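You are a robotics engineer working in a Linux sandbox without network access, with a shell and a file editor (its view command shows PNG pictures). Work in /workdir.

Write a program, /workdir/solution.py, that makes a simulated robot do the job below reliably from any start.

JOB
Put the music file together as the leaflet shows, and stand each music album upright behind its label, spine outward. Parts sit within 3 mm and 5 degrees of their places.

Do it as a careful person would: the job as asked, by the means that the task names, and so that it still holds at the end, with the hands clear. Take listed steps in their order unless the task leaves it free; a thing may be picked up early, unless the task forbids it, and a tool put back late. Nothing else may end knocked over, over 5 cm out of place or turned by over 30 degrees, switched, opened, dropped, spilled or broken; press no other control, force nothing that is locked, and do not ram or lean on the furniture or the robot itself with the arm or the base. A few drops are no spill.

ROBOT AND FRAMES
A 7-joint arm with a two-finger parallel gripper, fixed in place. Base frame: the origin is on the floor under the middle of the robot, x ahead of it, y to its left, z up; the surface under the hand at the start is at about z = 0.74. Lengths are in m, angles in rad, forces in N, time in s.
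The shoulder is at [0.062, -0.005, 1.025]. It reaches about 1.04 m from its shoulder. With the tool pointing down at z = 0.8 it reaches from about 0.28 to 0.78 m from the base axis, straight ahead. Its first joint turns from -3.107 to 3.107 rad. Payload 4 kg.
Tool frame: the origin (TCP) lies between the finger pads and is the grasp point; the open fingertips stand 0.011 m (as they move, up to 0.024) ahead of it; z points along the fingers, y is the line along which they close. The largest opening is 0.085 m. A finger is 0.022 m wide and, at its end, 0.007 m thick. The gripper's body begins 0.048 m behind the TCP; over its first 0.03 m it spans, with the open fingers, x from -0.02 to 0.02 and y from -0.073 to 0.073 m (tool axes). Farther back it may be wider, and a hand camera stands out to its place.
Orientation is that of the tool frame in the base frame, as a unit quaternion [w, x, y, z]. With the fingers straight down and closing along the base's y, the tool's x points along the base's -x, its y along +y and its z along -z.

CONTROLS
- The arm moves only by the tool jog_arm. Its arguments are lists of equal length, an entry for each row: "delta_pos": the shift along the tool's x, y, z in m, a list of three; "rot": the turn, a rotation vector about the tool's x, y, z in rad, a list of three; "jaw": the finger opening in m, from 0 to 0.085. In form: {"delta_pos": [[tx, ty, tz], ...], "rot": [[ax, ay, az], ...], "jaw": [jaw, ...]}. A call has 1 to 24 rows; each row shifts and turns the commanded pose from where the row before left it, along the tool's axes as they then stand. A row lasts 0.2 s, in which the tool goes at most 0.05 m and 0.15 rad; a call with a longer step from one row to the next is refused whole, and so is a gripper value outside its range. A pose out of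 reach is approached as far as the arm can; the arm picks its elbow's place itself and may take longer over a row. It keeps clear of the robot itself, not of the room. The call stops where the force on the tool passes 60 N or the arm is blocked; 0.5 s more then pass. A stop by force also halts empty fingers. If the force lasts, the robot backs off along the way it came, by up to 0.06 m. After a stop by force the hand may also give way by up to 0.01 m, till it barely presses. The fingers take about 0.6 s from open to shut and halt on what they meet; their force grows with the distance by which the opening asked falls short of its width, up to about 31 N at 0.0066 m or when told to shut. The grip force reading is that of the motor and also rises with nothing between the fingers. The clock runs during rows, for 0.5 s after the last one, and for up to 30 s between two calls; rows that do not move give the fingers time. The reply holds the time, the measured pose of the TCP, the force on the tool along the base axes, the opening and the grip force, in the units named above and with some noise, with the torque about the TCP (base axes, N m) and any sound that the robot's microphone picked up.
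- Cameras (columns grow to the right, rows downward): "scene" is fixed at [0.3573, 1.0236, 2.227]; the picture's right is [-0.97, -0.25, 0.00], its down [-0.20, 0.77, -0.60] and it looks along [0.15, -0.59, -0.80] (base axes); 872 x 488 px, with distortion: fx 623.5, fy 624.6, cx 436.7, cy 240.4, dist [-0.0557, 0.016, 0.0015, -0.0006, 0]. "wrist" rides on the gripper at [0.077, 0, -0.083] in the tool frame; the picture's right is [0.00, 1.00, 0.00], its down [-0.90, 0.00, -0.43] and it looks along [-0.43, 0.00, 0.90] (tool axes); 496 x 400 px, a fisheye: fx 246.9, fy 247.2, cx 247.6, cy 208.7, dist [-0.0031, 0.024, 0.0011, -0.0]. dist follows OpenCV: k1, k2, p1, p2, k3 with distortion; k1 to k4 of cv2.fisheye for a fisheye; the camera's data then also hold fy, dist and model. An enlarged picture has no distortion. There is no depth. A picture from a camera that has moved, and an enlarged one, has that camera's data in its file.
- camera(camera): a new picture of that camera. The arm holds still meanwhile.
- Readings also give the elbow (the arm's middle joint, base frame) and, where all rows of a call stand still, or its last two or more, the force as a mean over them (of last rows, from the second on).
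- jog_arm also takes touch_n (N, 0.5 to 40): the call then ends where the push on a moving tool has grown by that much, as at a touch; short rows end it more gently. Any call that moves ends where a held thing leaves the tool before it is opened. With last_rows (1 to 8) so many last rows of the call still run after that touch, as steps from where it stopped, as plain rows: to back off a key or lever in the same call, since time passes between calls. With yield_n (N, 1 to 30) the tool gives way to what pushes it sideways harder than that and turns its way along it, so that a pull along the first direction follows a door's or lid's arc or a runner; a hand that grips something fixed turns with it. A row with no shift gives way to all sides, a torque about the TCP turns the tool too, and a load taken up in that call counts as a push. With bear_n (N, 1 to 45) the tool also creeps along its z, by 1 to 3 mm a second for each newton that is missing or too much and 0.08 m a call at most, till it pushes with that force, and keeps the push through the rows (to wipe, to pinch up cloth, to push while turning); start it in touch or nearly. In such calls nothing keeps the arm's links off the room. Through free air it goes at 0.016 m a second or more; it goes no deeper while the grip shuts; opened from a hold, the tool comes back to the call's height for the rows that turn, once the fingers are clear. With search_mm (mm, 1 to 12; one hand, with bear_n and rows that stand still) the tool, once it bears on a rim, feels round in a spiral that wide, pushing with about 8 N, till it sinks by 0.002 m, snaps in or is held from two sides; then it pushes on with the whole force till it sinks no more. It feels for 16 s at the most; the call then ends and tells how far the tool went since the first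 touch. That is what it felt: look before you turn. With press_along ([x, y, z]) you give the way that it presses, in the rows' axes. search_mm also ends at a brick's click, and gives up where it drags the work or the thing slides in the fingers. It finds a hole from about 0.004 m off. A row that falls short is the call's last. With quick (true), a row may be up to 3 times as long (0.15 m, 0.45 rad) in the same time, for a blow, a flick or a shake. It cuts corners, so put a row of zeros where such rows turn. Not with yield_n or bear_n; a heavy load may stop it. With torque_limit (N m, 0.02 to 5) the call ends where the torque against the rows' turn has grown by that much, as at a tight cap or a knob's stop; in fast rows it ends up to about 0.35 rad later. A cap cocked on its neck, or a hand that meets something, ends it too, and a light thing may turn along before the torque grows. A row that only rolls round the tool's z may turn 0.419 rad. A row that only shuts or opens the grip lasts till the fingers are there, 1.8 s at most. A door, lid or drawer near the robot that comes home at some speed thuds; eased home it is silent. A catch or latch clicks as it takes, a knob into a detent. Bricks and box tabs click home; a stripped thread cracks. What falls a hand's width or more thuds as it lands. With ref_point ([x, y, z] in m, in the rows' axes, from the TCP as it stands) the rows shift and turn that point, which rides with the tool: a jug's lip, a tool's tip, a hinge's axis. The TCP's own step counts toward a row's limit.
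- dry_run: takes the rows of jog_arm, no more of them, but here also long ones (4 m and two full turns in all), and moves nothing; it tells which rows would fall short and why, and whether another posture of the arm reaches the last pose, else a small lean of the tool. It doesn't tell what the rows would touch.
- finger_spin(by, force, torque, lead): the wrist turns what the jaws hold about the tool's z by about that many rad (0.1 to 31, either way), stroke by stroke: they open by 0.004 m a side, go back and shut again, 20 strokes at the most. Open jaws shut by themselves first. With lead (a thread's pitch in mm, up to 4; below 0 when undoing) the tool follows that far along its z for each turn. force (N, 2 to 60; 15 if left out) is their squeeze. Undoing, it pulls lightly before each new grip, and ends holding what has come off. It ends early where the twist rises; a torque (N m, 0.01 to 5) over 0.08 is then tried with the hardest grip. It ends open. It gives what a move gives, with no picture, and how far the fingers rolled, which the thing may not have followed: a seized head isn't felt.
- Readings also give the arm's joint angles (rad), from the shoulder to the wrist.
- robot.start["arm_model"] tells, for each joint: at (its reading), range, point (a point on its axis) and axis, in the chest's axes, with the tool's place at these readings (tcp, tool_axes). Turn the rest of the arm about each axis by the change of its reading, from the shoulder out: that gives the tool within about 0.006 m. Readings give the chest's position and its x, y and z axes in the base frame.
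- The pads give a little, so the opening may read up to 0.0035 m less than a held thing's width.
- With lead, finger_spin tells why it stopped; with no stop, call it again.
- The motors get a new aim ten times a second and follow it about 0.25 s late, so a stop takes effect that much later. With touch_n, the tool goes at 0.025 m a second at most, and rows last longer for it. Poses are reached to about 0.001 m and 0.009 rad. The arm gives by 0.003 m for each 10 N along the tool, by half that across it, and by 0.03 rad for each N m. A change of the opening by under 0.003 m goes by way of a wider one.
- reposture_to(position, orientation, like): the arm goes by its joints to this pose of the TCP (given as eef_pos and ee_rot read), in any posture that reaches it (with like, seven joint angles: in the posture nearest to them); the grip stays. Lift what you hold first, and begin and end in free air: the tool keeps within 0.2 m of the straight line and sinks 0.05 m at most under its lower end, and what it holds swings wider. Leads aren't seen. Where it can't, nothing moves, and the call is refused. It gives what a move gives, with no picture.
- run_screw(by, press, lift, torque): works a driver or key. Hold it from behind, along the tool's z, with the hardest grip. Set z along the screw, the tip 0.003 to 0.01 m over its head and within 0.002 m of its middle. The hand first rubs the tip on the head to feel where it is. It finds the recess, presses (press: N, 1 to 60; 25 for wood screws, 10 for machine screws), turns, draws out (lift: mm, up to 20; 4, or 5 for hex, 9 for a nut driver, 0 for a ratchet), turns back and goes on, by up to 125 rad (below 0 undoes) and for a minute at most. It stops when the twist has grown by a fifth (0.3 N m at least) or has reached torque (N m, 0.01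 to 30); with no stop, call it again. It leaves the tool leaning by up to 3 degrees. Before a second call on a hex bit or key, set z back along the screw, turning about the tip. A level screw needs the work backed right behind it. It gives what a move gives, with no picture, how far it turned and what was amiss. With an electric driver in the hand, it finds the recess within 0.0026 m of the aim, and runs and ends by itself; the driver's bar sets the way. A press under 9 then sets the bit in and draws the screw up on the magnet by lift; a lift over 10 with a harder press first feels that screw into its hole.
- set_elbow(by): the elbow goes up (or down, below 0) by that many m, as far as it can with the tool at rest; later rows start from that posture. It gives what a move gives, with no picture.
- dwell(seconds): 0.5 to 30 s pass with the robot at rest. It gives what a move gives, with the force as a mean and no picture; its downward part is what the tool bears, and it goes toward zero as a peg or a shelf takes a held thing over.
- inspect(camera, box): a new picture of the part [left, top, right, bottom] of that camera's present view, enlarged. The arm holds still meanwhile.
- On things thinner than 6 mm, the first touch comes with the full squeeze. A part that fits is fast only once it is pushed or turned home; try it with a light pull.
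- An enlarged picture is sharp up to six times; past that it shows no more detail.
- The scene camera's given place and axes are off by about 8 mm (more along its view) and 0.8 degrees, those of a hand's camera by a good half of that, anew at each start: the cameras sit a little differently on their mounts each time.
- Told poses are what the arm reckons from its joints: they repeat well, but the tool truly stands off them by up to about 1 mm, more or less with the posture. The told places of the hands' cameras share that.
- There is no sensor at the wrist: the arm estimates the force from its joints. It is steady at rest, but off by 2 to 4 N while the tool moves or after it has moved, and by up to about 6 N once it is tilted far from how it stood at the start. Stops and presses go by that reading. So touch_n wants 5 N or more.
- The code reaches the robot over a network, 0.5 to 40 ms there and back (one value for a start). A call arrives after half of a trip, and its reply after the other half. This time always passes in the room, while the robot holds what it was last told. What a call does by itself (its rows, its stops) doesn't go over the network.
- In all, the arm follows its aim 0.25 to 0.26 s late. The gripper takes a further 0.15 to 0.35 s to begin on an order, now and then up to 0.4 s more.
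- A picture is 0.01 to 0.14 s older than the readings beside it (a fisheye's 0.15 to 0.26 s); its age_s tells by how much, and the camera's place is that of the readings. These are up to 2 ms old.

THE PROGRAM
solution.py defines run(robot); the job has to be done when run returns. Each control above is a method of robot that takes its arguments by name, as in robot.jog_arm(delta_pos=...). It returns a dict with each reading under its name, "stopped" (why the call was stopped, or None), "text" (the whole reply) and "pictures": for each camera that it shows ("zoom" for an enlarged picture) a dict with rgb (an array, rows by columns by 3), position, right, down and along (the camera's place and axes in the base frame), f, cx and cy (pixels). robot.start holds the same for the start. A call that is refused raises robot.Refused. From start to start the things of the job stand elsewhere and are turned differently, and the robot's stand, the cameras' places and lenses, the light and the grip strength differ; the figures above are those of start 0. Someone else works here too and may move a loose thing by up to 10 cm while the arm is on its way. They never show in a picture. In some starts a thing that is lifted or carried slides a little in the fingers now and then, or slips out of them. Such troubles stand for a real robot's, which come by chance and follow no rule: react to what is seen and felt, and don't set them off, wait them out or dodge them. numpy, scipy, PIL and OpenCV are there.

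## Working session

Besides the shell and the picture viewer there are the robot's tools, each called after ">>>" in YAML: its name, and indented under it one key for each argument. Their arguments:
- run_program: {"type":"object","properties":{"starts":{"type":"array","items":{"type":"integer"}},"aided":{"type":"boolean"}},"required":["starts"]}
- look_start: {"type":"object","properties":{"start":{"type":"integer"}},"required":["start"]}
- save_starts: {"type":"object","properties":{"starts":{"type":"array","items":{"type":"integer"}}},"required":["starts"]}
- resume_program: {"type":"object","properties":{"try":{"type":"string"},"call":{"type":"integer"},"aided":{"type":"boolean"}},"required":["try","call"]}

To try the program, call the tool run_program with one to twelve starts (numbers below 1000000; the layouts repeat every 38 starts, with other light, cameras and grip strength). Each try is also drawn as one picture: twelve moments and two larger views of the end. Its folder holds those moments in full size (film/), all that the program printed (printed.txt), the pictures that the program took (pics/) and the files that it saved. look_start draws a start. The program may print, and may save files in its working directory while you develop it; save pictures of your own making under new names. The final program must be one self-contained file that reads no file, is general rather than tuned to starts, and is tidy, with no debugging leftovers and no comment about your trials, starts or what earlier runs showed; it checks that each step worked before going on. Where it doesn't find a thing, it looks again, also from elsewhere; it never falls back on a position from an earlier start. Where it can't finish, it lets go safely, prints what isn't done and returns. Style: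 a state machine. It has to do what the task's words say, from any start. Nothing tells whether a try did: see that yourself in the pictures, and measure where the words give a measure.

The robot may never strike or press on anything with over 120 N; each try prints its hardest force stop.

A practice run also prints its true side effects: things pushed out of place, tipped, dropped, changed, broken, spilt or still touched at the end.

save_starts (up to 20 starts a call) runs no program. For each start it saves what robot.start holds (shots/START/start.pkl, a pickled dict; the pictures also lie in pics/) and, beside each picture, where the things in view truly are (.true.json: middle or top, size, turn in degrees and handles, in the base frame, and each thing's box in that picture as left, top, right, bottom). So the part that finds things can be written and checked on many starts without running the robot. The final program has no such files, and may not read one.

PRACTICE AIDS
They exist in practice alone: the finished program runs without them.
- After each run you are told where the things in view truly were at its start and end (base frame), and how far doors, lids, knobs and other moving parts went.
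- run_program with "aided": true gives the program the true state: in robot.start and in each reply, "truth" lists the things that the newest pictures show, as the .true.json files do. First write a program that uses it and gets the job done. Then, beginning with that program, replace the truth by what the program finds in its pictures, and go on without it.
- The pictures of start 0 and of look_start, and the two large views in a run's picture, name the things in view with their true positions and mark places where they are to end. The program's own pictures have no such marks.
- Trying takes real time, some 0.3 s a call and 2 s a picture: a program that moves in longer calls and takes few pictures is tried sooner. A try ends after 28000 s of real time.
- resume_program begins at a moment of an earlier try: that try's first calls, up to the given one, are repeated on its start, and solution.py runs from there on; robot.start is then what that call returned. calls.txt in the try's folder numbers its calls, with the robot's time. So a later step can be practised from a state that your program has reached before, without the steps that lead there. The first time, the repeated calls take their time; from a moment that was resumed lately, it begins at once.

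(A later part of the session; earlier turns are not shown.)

```bash
cd /workdir; cat dev/x/exp3.py; cat dev/measure.py; cat dev/kin.py; cat dev/mont.py
```

```text
class W: pass
class Quit(Exception): pass
class Lost(Exception): pass
def run(robot):
    try: run_(robot)
    except Quit: print('gave up'); builtins.print('gave up')
def run_(robot):
    a=Arm(robot); w=W(); w.things=[]; w.held=None; a.verbose=False
    def hook(o):
        TT=o.get('truth') or []
        for name in set(t['name'] for t in TT):
            A=[t for t in TT if t['name']==name]; L=[u for u in w.things if u['name']==name]
            n={'file divider':4,'file label':5,'music album':5}.get(name,1)
            pos=lambda u:(a.pose@w.hc)[:3] if u is w.held else np.array(u['centre'])
            pairs=sorted(((np.linalg.norm(pos(u)-t['centre']),i,j) for i,t in enumerate(A) for j,u in enumerate(L)))
            ui=set();uj=set()
            for d,i,j in pairs:
                if i in ui or j in uj or (len(L)<n and d>0.01): continue
                ui.add(i);uj.add(j);t,u=A[i],L[j]
                if u is not w.held and (d>0.0018 or abs(t['yaw']-u['yaw'])>1.5 or abs(t['tilt']-u['tilt'])>1.5): print('   MOVED',o['t'],name,u['centre'],'->',t['centre'],t['yaw'],t['tilt'])
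                u.update(t)
                if u is w.held and d>0.0025:
                    h=inv(a.pose)@np.r_[t['centre'],1]; print('   SLID',o['t'],name,round(o['t']-w.t0,1),(h-w.hc)[:3]*1e3,t['yaw'],t['tilt'],'w',a.w); w.hc=h
            for i,t in enumerate(A):
                if i not in ui: w.things.append(dict(t))
        if 'heard' in o.get('text',''): print('   TEXT',o['t'],[l for l in o['text'].split('\n') if 'heard' in l])
    a.hook=hook; hook(robot.start)
    def get(n): return [u for u in w.things if u['name']==n]
    def hold(u):
        g=a.grip(0); w.held=u; w.t0=a.o['t']; w.h0=w.hc=inv(a.pose)@np.r_[u['centre'],1]; print(a.o['t'],'grip',u['name'],g,a.o['grip_force'])
        if g<0.001: quit()
    def slid(G): return G@T(*((w.h0-w.hc)[:3]*[1e3,0,1e3]))
    def quit(): a.cam('fail'); a.cam('fails','scene'); raise Quit
    def go(*P,**kw):
        if not a.move(*P,**kw):
            if w.held is not None and a.w<0.001: print('LOST',w.held); w.held=None; a.wait(); raise Lost
            quit()
    pan=get('mirror panel')[0]; F0=T(pan['centre'][0]*1e3-11,pan['centre'][1]*1e3-338,747)
    def FILE():
        f=get('music file')
        if not f: return F0
        f=f[0]; return T(f['centre'][0]*1e3,f['centre'][1]*1e3,747)@Rz(f['yaw']+90)
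    def rel(u): return (inv(FILE())@np.r_[u['centre'],1])[:3]*1e3,u['yaw'],u['tilt']
    def look(name,P=None,size=None):
        a.wait()
        if P is None: a.cam(name)
        else: fbox(a,P,size,name)
    def hand(name): a.cam(name,box=[128,20,368,260])
    def lower(path,z0,z1,dirn,tag,step=2,thr=3):
        log=[]; go(path(z0+3),path(z0),step=0.02,rest=3); f0=a.F.copy(); e0=diff(a.pose,path(z0))[2]; z=z0; ok=True; n=0
        def sig(): 
            v=(a.F[2]-f0[2],diff(a.pose,path(z))[2]-e0); log.append('%.1f:%.1f/%.1f'%(z,*v)); return v[0]
        while z>z1 and ok:
            z=max(z1,z-step); go(path(z),rest=2)
            if sig()>thr:
                if dirn is None: ok=False; break
                for amp in (1.5,2.5,3.5):
                    d=dirn*amp; P=path(z); n+=1
                    go(at(P,*d),at(P,*d),at(P,*-d),at(P,*-d),P,step=0.0013,rest=2); log.append('S%.1f'%amp)
                    if sig()<thr: break
                else: ok=False
                if n>6: ok=False
        print('  ',tag,ok,' '.join(log)); return ok
    def back(P,r=0.72):
        while reach(P)>r: P=at(P,x=-2)
        return P
    def pick(u,frame,G,size,name,jaw,high,lift=22):
        for n in range(3):
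            P=frame(); go(back(at(P@G,z=high)),jaw=jaw,tag='over'); look(name+'0',P,size); P=frame()
            go(back(at(P@G,z=55)),P@G,step=0.02,tag='at'); hold(u); g=inv(P)@a.pose; g[1,3]=0; g[:3,:3]=G[:3,:3]; hand(name+'1')
            try: go(at(P@G,z=lift),step=0.015,tag='lift')
            except Lost: continue
            hand(name+'2')
            if np.linalg.norm(w.h0-w.hc)<0.008: return P,g
            print('REGRIP'); go(at(P@G,z=lift-1-min(lift,np.linalg.norm(w.h0-w.hc)*1e3))) if False else None
            w.held=None; a.grip(jaw); name+='r'
        quit()
    def lostpics(name):
        go(at(a.aim,z=60)); go(FILE()@T(-120,50,350)@Ry(-20)@FLIP,jaw=0.085); look(name); a.cam(name+'s','scene')
    a.repo(T(450,0,1130)@Ry(-20)@FLIP,[0,0.3,0,1.4,0,1.2,0])
    for k,y in enumerate((0,-220,220)): go(T(480,y,1130)@Ry(-20)@FLIP); look(f's{k}')
    go(FILE()@T(20,0,300)@Ry(-75)@FLIP); look('leaf')
    for k,(x,y,z,yaw,t) in enumerate([(-60,0,290,0,20),(-20,0,220,0,10),(-40,0,240,70,15),(-40,0,240,-70,15),(-150,0,260,0,40)]):
        go(FILE()@Rz(yaw)@T(x,y,z)@Ry(-t)@FLIP); look(f'c{k}',FILE(),(180,166,140))
    FS=(180,166,140)
    flat=lambda u:(lambda:T(*np.array(u['centre'][:2])*1e3,753))
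    # panel
    P,G=pick(pan,flat(pan),T(0,0,128)@Ry(-15)@FLIP,(155,20,160),'p',0.024,120)
    go(back(at(P@G,z=50)),back(at(P@G,x=-70,z=175)),tag='lift2')
    s=90 if FILE()[1,3]>=0 else -90
    def ppath(z,u,th,dx=0):
        lean=0
        while True:
            Q=F@T(82.8+dx,0,137)@Ry(-lean)@Rz(s)@T(u,0,z-137)@Ry(th)@T(-77.5,0,0)@g
            if reach(Q)<0.727: return Q
            lean+=0.25
    F=FILE(); g=slid(G); go(ppath(180,77.5,0,-40),tag='carry'); g=slid(G)
    go(ppath(155,75.5,5.5,-15),tag='hover'); look('p3',F,FS); hand('p4'); F=FILE(); X=F[:3,0]; g=slid(G)
    go(ppath(150,75.5,5.5))
    if not lower(lambda z:ppath(z,75.5,5.5),140,130,X,'panel A'): quit()
    go(ppath(130,78,5.5),ppath(133,78.5,3.5),step=0.002,rest=2)
    if not lower(lambda z:ppath(z,78.5,3.5),133,121,X,'panel B'): quit()
    go(ppath(122,77.5,0),step=0.002,turn=0.02); g=slid(G)
    lower(lambda z:ppath(z,77.5,0),119,24,None,'panel down',step=25,thr=8); lower(lambda z:ppath(z,77.5,0),21,6,None,'panel seat',thr=5); w.held=None
    a.grip(0.02); go(pull(at(a.aim,z=62),0.728),tag='up'); print('PANEL',rel(pan))
    go(FILE()@T(-60,0,300)@Ry(-20)@FLIP); look('p5',F,(180,166,175))
    # dividers
    for k,d in enumerate(sorted(get('file divider'),key=lambda d:d['centre'][1])):
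      try:
        P,G=pick(d,flat(d),T(5,0,112)@Ry(-20)@FLIP,(157,20,125),f'd{k}',0.02,130)
        go(at(P@G,x=-5,z=50),back(at(P@G,x=-30,z=165)),tag='lift2')
        y=-48+32*k
        def dpath(z,u,th): return F@T(u,y,z)@Ry(-th)@T(78.5,0,0)@g
        F=FILE(); g=slid(G); go(dpath(171,-105,0),tag='carry'); g=slid(G); go(dpath(110,-85,8),tag='hover'); look(f'd{k}3',F,FS); hand(f'd{k}4'); F=FILE(); Y=F[:3,1]; g=slid(G)
        go(dpath(100,-82,8),dpath(93,-75.5,8),step=0.02)
        if not lower(lambda z:dpath(z,-75.5,8),89,77,Y,'div A'): quit()
        go(dpath(72,-77,0),step=0.002,turn=0.03); g=slid(G)
        if not lower(lambda z:dpath(z,-77,0),64,52,Y,'div B'): quit()
        g=slid(G); lower(lambda z:dpath(z,-77,0),21,6,None,'div seat',thr=5); w.held=None
        a.grip(0.014); go(at(a.aim,x=-40,z=130),tag='up') if False else go(at(a.aim,z=45),at(a.aim,x=-50,z=150)); look(f'd{k}5',F,(180,166,175)); print('DIV',rel(d))
      except Lost: lostpics(f'd{k}L'); raise Quit
    # labels
    L=sorted(get('file label'),key=lambda d:d['centre'][1])
    for k,(i,y) in enumerate([(0,0),(1,64),(2,-64),(3,-32),(4,32)]):
      try:
        d=L[i]; G=T(0,0,58)@Rz(90)@FLIP
        go(at(flat(d)()@G,z=190),jaw=0.02)
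        for n in range(3):
            P=flat(d)(); go(at(P@G,z=70),jaw=0.02); look(f'l{k}0',P,(20,60,62)); P=flat(d)()
            go(P@G,step=0.02,tag='at'); hold(d); G=inv(P)@a.pose; G=T(0,G[1,3]*1e3,G[2,3]*1e3)@Rz(90)@FLIP; a.cam(f'l{k}1',box=[198,160,298,260])
            try: go(at(P@G,z=12),step=0.015,tag='lift')
            except Lost: continue
            a.cam(f'l{k}2',box=[198,160,298,260])
            if np.linalg.norm(w.h0-w.hc)<0.005: break
            print('REGRIP'); w.held=None; a.grip(0.02)
        def lpath(z,dx=0): return F@T(-84.3+dx,y,z)@g
        F=FILE(); g=slid(G); go(at(P@G,z=125),lpath(131,-25),tag='carry'); g=slid(G); go(lpath(95,-8),tag='hover'); look(f'l{k}3',F@T(-80,y,50),(50,110,40)); a.cam(f'l{k}4',box=[198,160,298,260]); F=FILE(); g=slid(G)
        go(lpath(84,-3),lpath(83.5,0),step=0.004)
        if not lower(lambda z:lpath(min(z,83.5)),83,72,F[:3,1],'label'): quit()
        g=slid(G); go(lpath(max(48,89+24-g[2,3]*1e3),-0.7),step=0.01); w.held=None
        a.grip(0.011); go(at(a.aim,z=90),tag='up'); print('LABEL',rel(d)); look(f'l{k}5',F@T(-80,y,50),(50,110,60))
      except Lost: lostpics(f'l{k}L')
    # albums
    go(FILE()@T(-100,-100,380)@Ry(-20)@FLIP); look('a')
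    L=sorted(get('music album'),key=lambda d:d['centre'][1]); YS=dict(zip(map(id,L),[32,-32,64,0,-64])); free=[]
    for k,d in enumerate(L):
      try:
        if k in (0,3): a.repo(T(450,-150,1200)@Ry(-20)@FLIP,[-0.32,0.2,0,1.3,0,1.2,0.32])
        P=flat(d)(); t0=0
        while reach(P@T(0,0,134+55)@Ry(-t0)@FLIP)>0.72: t0+=1
        go(back(P@T(0,0,330)@Ry(-t0)@FLIP),jaw=0.03)
        P,G=pick(d,flat(d),T(0,0,134)@Ry(-t0)@FLIP,(210,30,148),f'a{k}',0.028,130)
        free.append(P@T(-30,0,0)); GA=inv(T(0,0,74)@Ry(90)@T(0,0,-105))@G
        ok=[S for S in free if min(reach(at(S@GA,z=z)) for z in (0,60,110))>0.30]
        S=ok[-1] if ok else free[0]; own=S is free[-1]
        H=T(0,0,0); H[:3,3]=[max(0.56,(S@GA)[0,3]),S[1,3],1.02]
        go(at(P@G,z=55),tag='lift')
        if not own: go(back(at(P@G,z=175)),back(at(H,z=45)@Ry(-t0)@FLIP),tag='shift')
        a.verbose=True
        go(back(H@Ry(-t0)@FLIP),H@Ry(-45-t0)@FLIP,H@Ry(-90-t0)@FLIP,tag='pitch'); go(at(S@GA,z=110),at(S@GA,z=75),tag='over slot'); a.verbose=False
        hand(f'a{k}3'); a.cam(f'a{k}3s','scene') if k==0 else None
        g=slid(GA)
        if not lower(lambda z:at(S@GA,z=z),69,33,S[:3,1],'slot',step=4,thr=4): quit()
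        lower(lambda z:at(S@GA,z=z),24,-8,None,'slot seat',step=3,thr=7); w.held=None
        a.grip(0.028); Q=a.aim@T(0,0,-35); a.verbose=True; go(Q,at(Q,z=200),tag='off'); print('STOOD',d['centre'],d['yaw'],d['tilt'],vec(S)[:3])
        G=T(0,0,200)@Ry(-20)@FLIP; go(back(at(S@G,x=-30,z=120)),tag='to top'); a.verbose=False
        P,G=pick(d,flat(d),G,(148,30,210),f'b{k}',0.04,110)
        go(back(at(P@G,z=55)),back(at(P@G,x=-40,z=250)),tag='lift2')
        y=YS[id(d)]
        def apath(z): return F@T(1.4,y,z)@g
        F=FILE(); g=slid(G); go(back(apath(256)),tag='carry'); go(apath(160),tag='hover'); look(f'b{k}3',F,FS); hand(f'b{k}4'); F=FILE(); g=slid(G)
        if not lower(apath,145,27,None,'album',step=15,thr=4): quit()
        g=slid(G); lower(apath,21,4,None,'album seat',thr=4); w.held=None
        a.grip(0.019); go(at(a.aim,z=45),step=0.015); go(back(at(a.aim,x=-40,z=80)),tag='off'); print('ALBUM',rel(d)); look(f'b{k}5',F,(180,166,222))
      except Lost: lostpics(f'a{k}L'); raise Quit
    for u in w.things: print(u['name'],*rel(u))
    builtins.print('done')
import pickle,numpy as np,cv2,sys,glob
from scipy.optimize import least_squares
from scipy.spatial.transform import Rotation as Rot
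from scipy.ndimage import map_coordinates
sys.path.insert(0,'dev')
from mont import mont
np.set_printoptions(precision=2,suppress=True,linewidth=160)
def proj(pc,X,c):
    R=np.array([pc['right'],pc['down'],pc['along']])
    d=((X-pc['position'])@R.T-c[:3])@Rot.from_rotvec(c[3:6]).as_matrix()
    return np.stack([pc['cx']+pc['f']*d[...,0]/d[...,2],pc['cy']+pc['f']*d[...,1]/d[...,2]],-1)
def eye(pc,c): return pc['position']+c[:3]@np.array([pc['right'],pc['down'],pc['along']])
def hidden(E,X,B):
    d=X-E; d=np.where(abs(d)<1e-9,1e-9,d)
    t0=(B[None,:,0]+0.2-E)/d[:,None]; t1=(B[None,:,1]-0.2-E)/d[:,None]
    a=np.minimum(t0,t1).max(2); b=np.maximum(t0,t1).min(2)
    return ((a<b)&(a<1)&(b>0)).any(1)
def search(g,uv,n,r,pol=None):
    t=np.stack([-n[:,1],n[:,0]],1); s=np.arange(-r-1,r+1.01,0.5)
    pr=0
    for k in (-1.5,0,1.5):
        q=uv[:,None]+n[:,None]*s[None,:,None]+t[:,None]*k
        pr=pr+map_coordinates(g,[q[...,1],q[...,0]],order=1,mode='nearest')/3
    gr=(pr[:,2:]-pr[:,:-2]); s=s[1:-1]
    gr=np.abs(gr) if pol is None else np.where(pol[:,None]==0,np.abs(gr),gr*pol[:,None])
    k=np.argmax((gr*np.exp(-0.5*(s/r)**2))[:,1:-1],1)+1; i=np.arange(len(k))
    a,b,c=gr[i,k-1],gr[i,k],gr[i,k+1]
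    ok=(b>=a)&(b>=c)&(b>2.5)
    return s[k]+0.25*(a-c)/np.minimum(a-2*b+c,-1e-6),b,ok
D0=dict(wi=78,wo=83,xb=90,fw0=-81.5,fw1=-76.5,fwz=88,fr1=-71,frz=85,ri=2.75,ro=5.25,pitch=32,bw0=85,bwz=61,br0=69,br1=80,brz=60,bri=2.75,bro=5.25,
 ra0=75.3,ra1=79.3,rb0=85.3,rb1=89.3,ry=73,rz=137,lip0=-89.5,lip1=-86.5,lipw=6.2,lipz=78,stw=3.7,stz=78,floor=6,ledge=48,ri_b=2.75,ro_b=5.25,bri_b=2.75,bro_b=5.25,ra0_b=75.3,ra1_b=79.3,rb0_b=85.3)
def model(d):
    B=[];E=[]
    def top(x0,x1,y0,y1,z,z0=0,sides='xXyY',name=''):
        B.append([[x0,min(y0,y1),z0],[x1,max(y0,y1),z]]); y0,y1=min(y0,y1),max(y0,y1)
        if 'x' in sides:E.append(([x0,y0,z],[x0,y1,z],[1,0,0],name))
        if 'X' in sides:E.append(([x1,y0,z],[x1,y1,z],[-1,0,0],name))
        if 'y' in sides:E.append(([x0,y0,z],[x1,y0,z],[0,1,0],name))
        if 'Y' in sides:E.append(([x0,y1,z],[x1,y1,z],[0,-1,0],name))
    top(d['fw0'],d['fw1'],-76,76,d['fwz'],sides='xX',name='fw')
    top(d['bw0'],d['xb'],-72,72,d['bwz'],sides='xX',name='bw')
    for k in (-1.5,-.5,.5,1.5):
        y=k*d['pitch']
        for s in (-1,1):
            top(d['fw1'],d['fr1'],y+s*d['ri'],y+s*d['ro'],d['frz'],sides='XyY',name='fr')
            top(d['br0'],d['br1'],y+s*d['bri'],y+s*d['bro'],d['brz'],name='br')
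        top(d['lip0'],d['lip1'],y-d['lipw'],y+d['lipw'],d['lipz'],d['ledge'],name='lip')
        top(d['lip1'],d['fw0'],y-d['stw'],y+d['stw'],d['stz'],d['ledge'],sides='yY',name='stem')
    for s in (-1,1):
        top(d['ra0'],d['ra1'],s*d['ry'],s*78,d['rz'],sides='xX'+('y' if s>0 else 'Y'),name='ra')
        top(d['rb0'],d['rb1'],s*d['ry'],s*78,d['rz'],sides='xX'+('y' if s>0 else 'Y'),name='rb')
        top(70,d['xb'],s*d['wi'],s*d['wo'],141.5,sides='XyY',name='wall')
        for x0,x1,z in ((-80,-60,85),(-60,-20,105),(-20,30,125),(30,70,137)): top(x0,x1,s*78,s*83,z,sides='')
        E.append(([-70,s*d['wi'],d['floor']],[60,s*d['wi'],d['floor']],[0,0,0],'floor'))
    E.append(([d['fw1'],-75,d['floor']],[d['fw1'],75,d['floor']],[0,0,0],'floor'))
    return np.array(B,float),E
def samples(E,counts=None):
    if counts is None: counts=[int(np.clip(np.linalg.norm(np.subtract(e[0],e[1]))/3,2,16)) for e in E]
    X=[];T=[];I=[]
    for e,n in zip(E,counts):
        a,b=np.array(e[0],float),np.array(e[1],float)
        for t in (np.arange(n)+1)/(n+1): X.append(a+(b-a)*t);T.append((b-a)/np.linalg.norm(b-a));I.append(e[2])
    return np.array(X),np.array(T),np.array(I,float),counts
if __name__=='__main__':
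    files=sorted(glob.glob('runs/008_start0/[A-J]?.pkl'))+[f'runs/006_start0/{n}.pkl' for n in 'A0 A1 A2 B0 B1 C1 D1 D2 D3 D4 E1 E2'.split()]
    V=[pickle.load(open(f,'rb'))['pic'] for f in files]
    G=[cv2.GaussianBlur(v['rgb'].astype(np.float32).mean(2),(0,0),0.7) for v in V]
    grp=sorted(set(f[:-5] for f in files)); gi=[grp.index(f[:-5]) for f in files]
    O=np.array([0.624,0,0.747]); cal=np.load('dev/cal0.npy'); d=dict(D0); off=np.zeros((len(grp),3))
    keys=[k for k in d if not k.endswith('_b') and k not in('ledge',)]
    for it,rmm in enumerate((2,1.5,1,1,0.7,0.7)):
        B,E=model(d); X,T,I,cn=samples(E); M=[]
        for v,g,k in zip(V,G,gi):
            W=O+off[k]+X*1e-3; uv=proj(v,W,cal); t=proj(v,W+T*1e-4,cal)-uv; t/=np.linalg.norm(t,axis=1)[:,None]; n=np.stack([-t[:,1],t[:,0]],1)
            pol=np.sign(((proj(v,W+I*1e-4,cal)-uv)*n).sum(1))
            vis=~hidden((eye(v,cal)-O)*1e3,X,B)&(uv>8).all(1)&(uv<488).all(1)
            sc=v['f']/np.linalg.norm(W-v['position'],axis=1).mean()*1e-3
            s,st,ok=search(g,uv,n,max(1.5,rmm*sc),pol)
            i=np.where(vis&ok)[0]; M.append((i,uv[i]+n[i]*s[i,None],n[i],sc))
        def res(x):
            dd=dict(d); dd.update(zip(keys,x[6:6+len(keys)])); X=samples(model(dd)[1],cn)[0]; of=x[6+len(keys):].reshape(-1,3)*1e-3
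            r=[((proj(v,O+of[k]+X[i]*1e-3,x[:6]*1e-3)-q)*n).sum(1)/0.6 for v,k,(i,q,n,sc) in zip(V,gi,M)]
            return np.concatenate(r+[of.ravel()*1e3/0.3])
        x=np.r_[cal*1e3,[d[k] for k in keys],off.ravel()*1e3]
        s=least_squares(res,x,loss='cauchy',max_nfev=6)
        cal=s.x[:6]*1e-3; d.update(zip(keys,s.x[6:6+len(keys)])); off=s.x[6+len(keys):].reshape(-1,3)*1e-3
        print(it,cal*1e3,np.median(abs(s.fun))*0.6,len(s.fun))
    print({k:round(float(d[k]),2) for k in keys}); print(dict(zip([g[5:8]+g[-1] for g in grp],off*1e3)))
    pickle.dump((d,cal,dict(zip(grp,off))),open('dev/meas.pkl','wb'))
    B,E=model(d); X,T,I,cn=samples(E); out=[]
    for f,v,k in zip(files,V,gi):
        im=cv2.resize(v['rgb'][...,::-1],None,fx=2,fy=2,interpolation=cv2.INTER_CUBIC); uv=proj(v,O+off[k]+X*1e-3,cal); vis=~hidden((eye(v,cal)-O)*1e3,X,B)
        for u in uv[vis]: cv2.circle(im,(int(u[0]*2+1),int(u[1]*2+1)),1,(0,0,255),-1)
        cv2.imwrite('/tmp/ov_'+f[5:8]+f[-6:-4]+'.png',im)
import sys; sys.path.insert(0,'dev')
from base import *
np.set_printoptions(precision=2,suppress=True,linewidth=160)
d=pickle.load(open('shots/0/start.pkl','rb')); M=d['arm_model']; CH=np.array(d['chest position'])
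AT=np.array(M['at']); PT=np.array(M['point'])+CH; AX=np.array(M['axis']); AX/=np.linalg.norm(AX,axis=1)[:,None]; RG=np.array(M['range'])
def fk(q):
    R=np.eye(3);t=np.zeros(3);P=[];A=[]
    for i in range(7):
        P.append(R@PT[i]+t);A.append(R@AX[i])
        Ri=Rot.from_rotvec(AX[i]*(q[i]-AT[i])).as_matrix()
        t=t+R@(PT[i]-Ri@PT[i]);R=R@Ri
    return R@(np.array(M['tcp'])+CH)+t,R@np.array(M['tool_axes']).T,np.array(P),np.array(A)
def ik(p,R,q,pull=0.05):
    q=np.array(q,float); q0=q.copy()
    for it in range(200):
        pp,RR,P,A=fk(q); e=np.r_[p-pp,0.3*Rot.from_matrix(R@RR.T).as_rotvec()]
        J=np.vstack([np.cross(A,pp-P).T,0.3*A.T]); Ji=J.T@np.linalg.inv(J@J.T+1e-4*np.eye(6))
        n=np.zeros(7); n[2]=-q[2]*pull
        dq=Ji@e+(np.eye(7)-Ji@J)@n*(it<150); q=np.clip(q+dq*min(1,0.3/abs(dq).max()),RG[:,0],RG[:,1])
    return q,np.linalg.norm(e),P[3]
if __name__=='__main__':
    print(fk(np.zeros(7))[2],fk(np.zeros(7))[0])
    print(fk([0.108, 0.644, 0.159, 1.093, -0.101, 1.417, 0.038])[0]*1e3)
    for xc,ys in ((0.505,(-0.223,-0.307,-0.407)),(0.555,(-0.165,-0.257,-0.457)),(0.655,(-0.123,-0.273,-0.407))):
        for y in ys:
            for al in (45,55):
                p=np.array([xc-0.105+0.01,y,0.895]); az=np.arctan2(y,p[0])
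                print(xc,y,al,*ik(p,ry(-al)@DOWN,[az,0.3,0,1.8,0,0.8,-2.8]))
    for xf in (0.524,0.574,0.674):
      for y in (-0.1,0,0.12):
        for al in (45,55):
          for z in (0.96,1.07):
            p=np.array([xf-0.068,y,z])
            print(xf,y,al,z,*ik(p,ry(al-90)@FLIP,[0,0.3,0,1.8,0,0.8,0]))
import sys,cv2,numpy as np
def mont(files,out,cols=3,scale=1.0,flip=False):
    ims=[]
    for f in files:
        im=cv2.imread(f) if isinstance(f,str) else f
        if scale!=1: im=cv2.resize(im,None,fx=scale,fy=scale,interpolation=cv2.INTER_CUBIC if scale>1 else cv2.INTER_AREA)
        im=im.copy()
        if isinstance(f,str): cv2.putText(im,f.split('/')[-1][:-4],(3,14),0,0.5,(0,255,255),1)
        ims.append(im)
    H=max(i.shape[0] for i in ims);W=max(i.shape[1] for i in ims)
    rows=(len(ims)+cols-1)//cols
    M=np.zeros((rows*H,cols*W,3),np.uint8)
    for k,i in enumerate(ims): M[k//cols*H:k//cols*H+i.shape[0],k%cols*W:k%cols*W+i.shape[1]]=i
    cv2.imwrite(out,M)
if __name__=='__main__':
    d,out,cols,scale=sys.argv[1:5]
    mont([f'{d}/{n}'+('' if n.endswith('.png') else '.png') for n in sys.argv[5:]],'/workdir/pics/'+out+'.png',int(cols),float(scale))
```

View /workdir/start0/pics/000_scene.png

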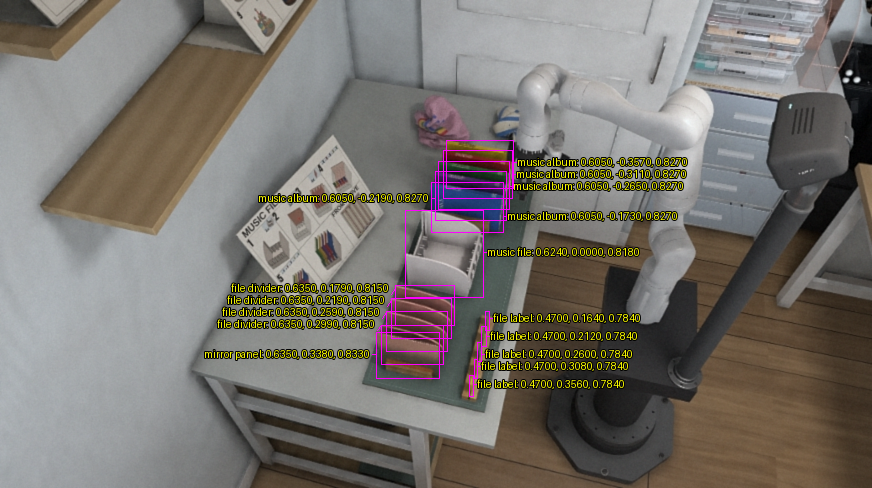

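```bash
cd /workdir; ls runs/015_start3 | tr '\n' ' '; python3 dev/mont.py runs/015_start3 m1 3 1 s0 s1 s2 leaf c0 c1 c2 c3 c4
```

```text
a.pkl a.png a00.pkl a00.png a01.pkl a01.png a02.pkl a02.png a03.pkl a03.png a03s.pkl a03s.png a10.pkl a10.png a11.pkl a11.png a12.pkl a12.png a13.pkl a13.png a20.pkl a20.png a21.pkl a21.png a22.pkl a22.png a23.pkl a23.png a30.pkl a30.png a31.pkl a31.png a32.pkl a32.png b00.pkl b00.png b01.pkl b01.png b02.pkl b02.png b03.pkl b03.png b04.pkl b04.png b05.pkl b05.png b10.pkl b10.png b11.pkl b11.png b12.pkl b12.png b13.pkl b13.png b14.pkl b14.png b15.pkl b15.png b20.pkl b20.png b21.pkl b21.png b22.pkl b22.png b23.pkl b23.png b24.pkl b24.png b25.pkl b25.png c0.pkl c0.png c1.pkl c1.png c2.pkl c2.png c3.pkl c3.png c4.pkl c4.png calls.txt d00.pkl d00.png d01.pkl d01.png d02.pkl d02.png d03.pkl d03.png d04.pkl d04.png d05.pkl d05.png d10.pkl d10.png d11.pkl d11.png d12.pkl d12.png d13.pkl d13.png d14.pkl d14.png d15.pkl d15.png d20.pkl d20.png d21.pkl d21.png d22.pkl d22.png d23.pkl d23.png d24.pkl d24.png d25.pkl d25.png d30.pkl d30.png d31.pkl d31.png d32.pkl d32.png d33.pkl d33.png d34.pkl d34.png d35.pkl d35.png fail.pkl fail.png fails.pkl fails.png film film.png l00.pkl l00.png l01.pkl l01.png l02.pkl l02.png l03.pkl l03.png l04.pkl l04.png l05.pkl l05.png l10.pkl l10.png l11.pkl l11.png l12.pkl l12.png l13.pkl l13.png l14.pkl l14.png l15.pkl l15.png l20.pkl l20.png l21.pkl l21.png l22.pkl l22.png l23.pkl l23.png l24.pkl l24.png l25.pkl l25.png l30.pkl l30.png l31.pkl l31.png l32.pkl l32.png l33.pkl l33.png l34.pkl l34.png l35.pkl l35.png l40.pkl l40.png l41.pkl l41.png l42.pkl l42.png l43.pkl l43.png l44.pkl l44.png l45.pkl l45.png leaf.pkl leaf.png log.txt p0.pkl p0.png p1.pkl p1.png p2.pkl p2.png p3.pkl p3.png p4.pkl p4.png p5.pkl p5.png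 pics printed.txt s0.pkl s0.png s1.pkl s1.png s2.pkl s2.png solution.py 
```

View /workdir/pics/m1.png

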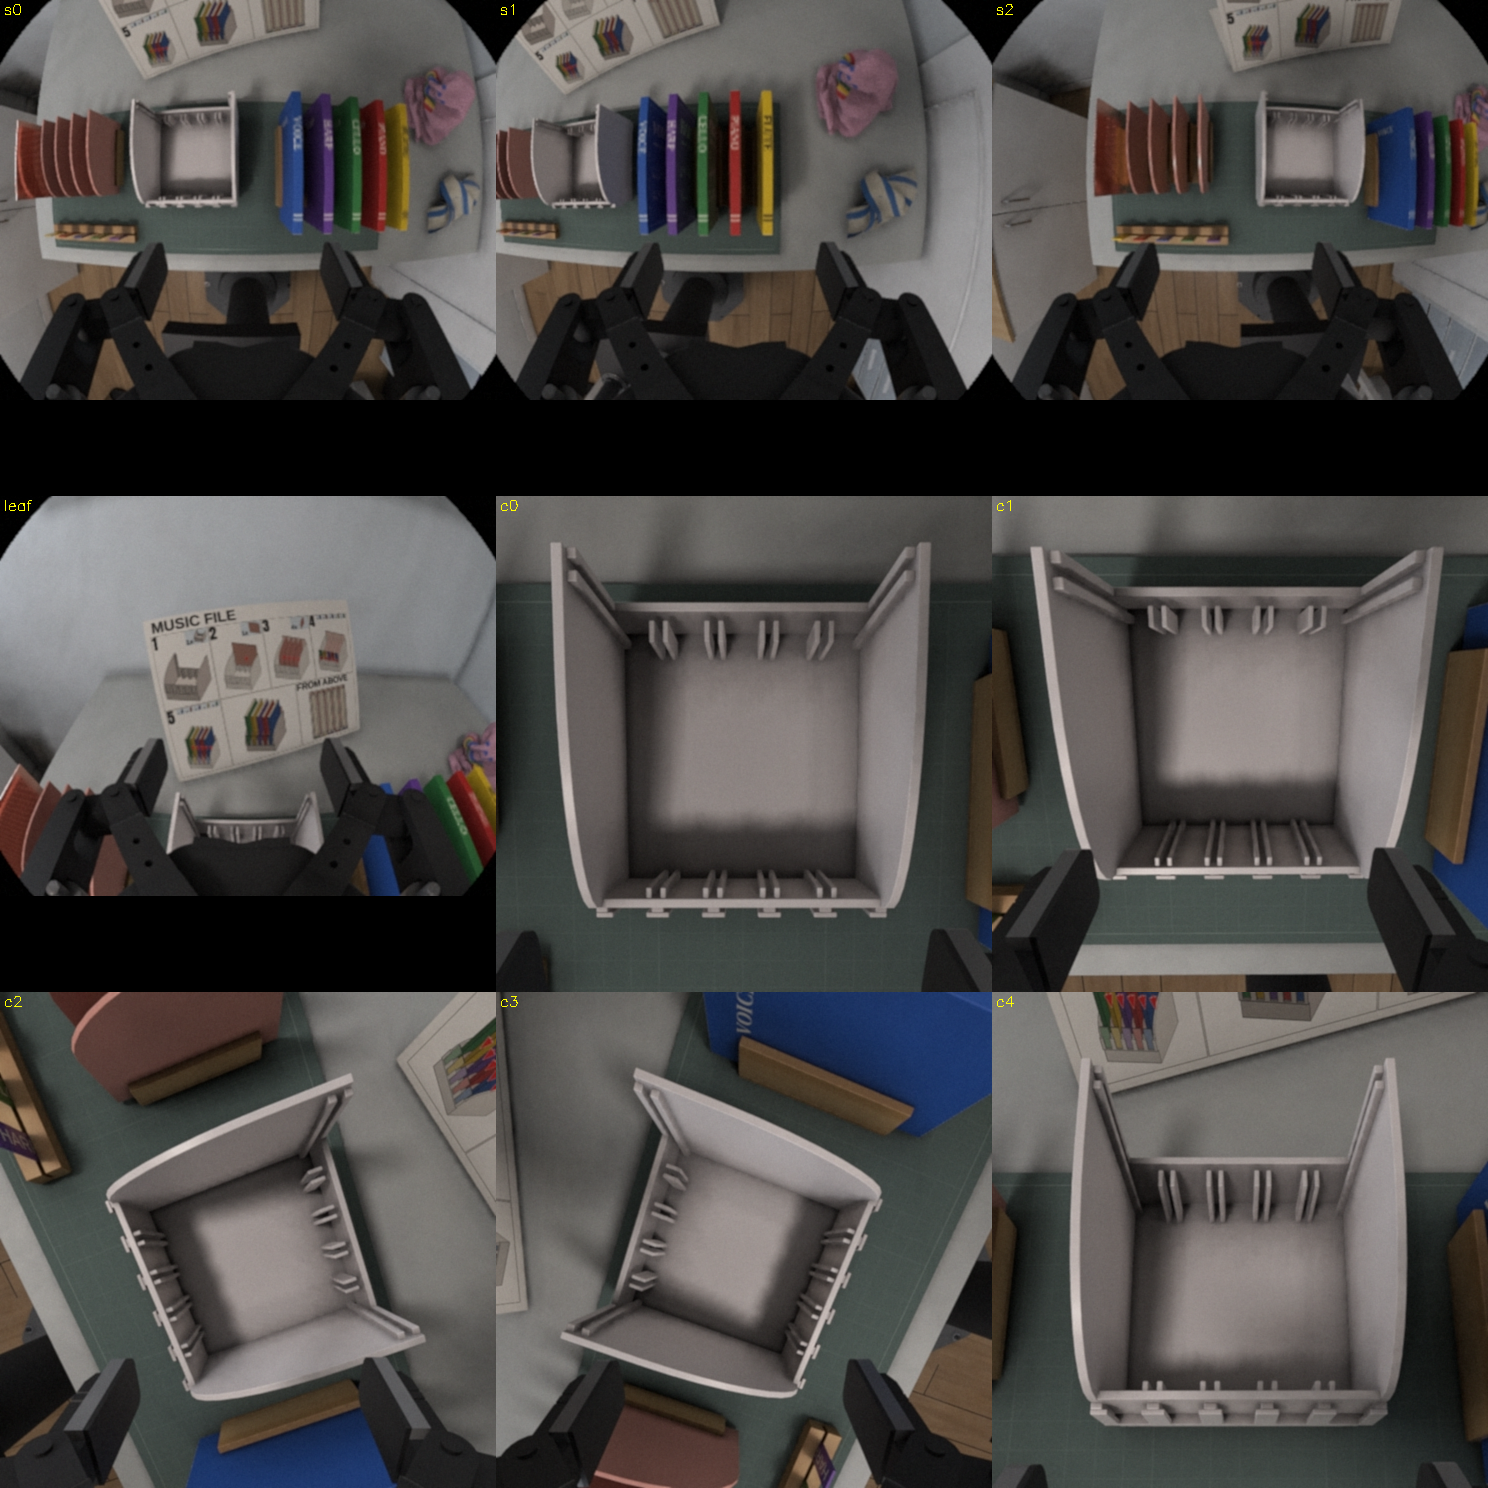

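```bash
cd /workdir; python3 dev/mont.py runs/015_start3 m1 4 0.75 p0 p1 p3 p4 p5 d00 d01 d03 d04 d05 d30 d33 d35 l00 l01 l03;  python3 dev/mont.py runs/015_start3 m2 4 0.75 l04 l05 l40 l45 a a00 a01 a03 b00 b01 b03 b04 b05 a20 b23 b25
```

```text
(no output)
```

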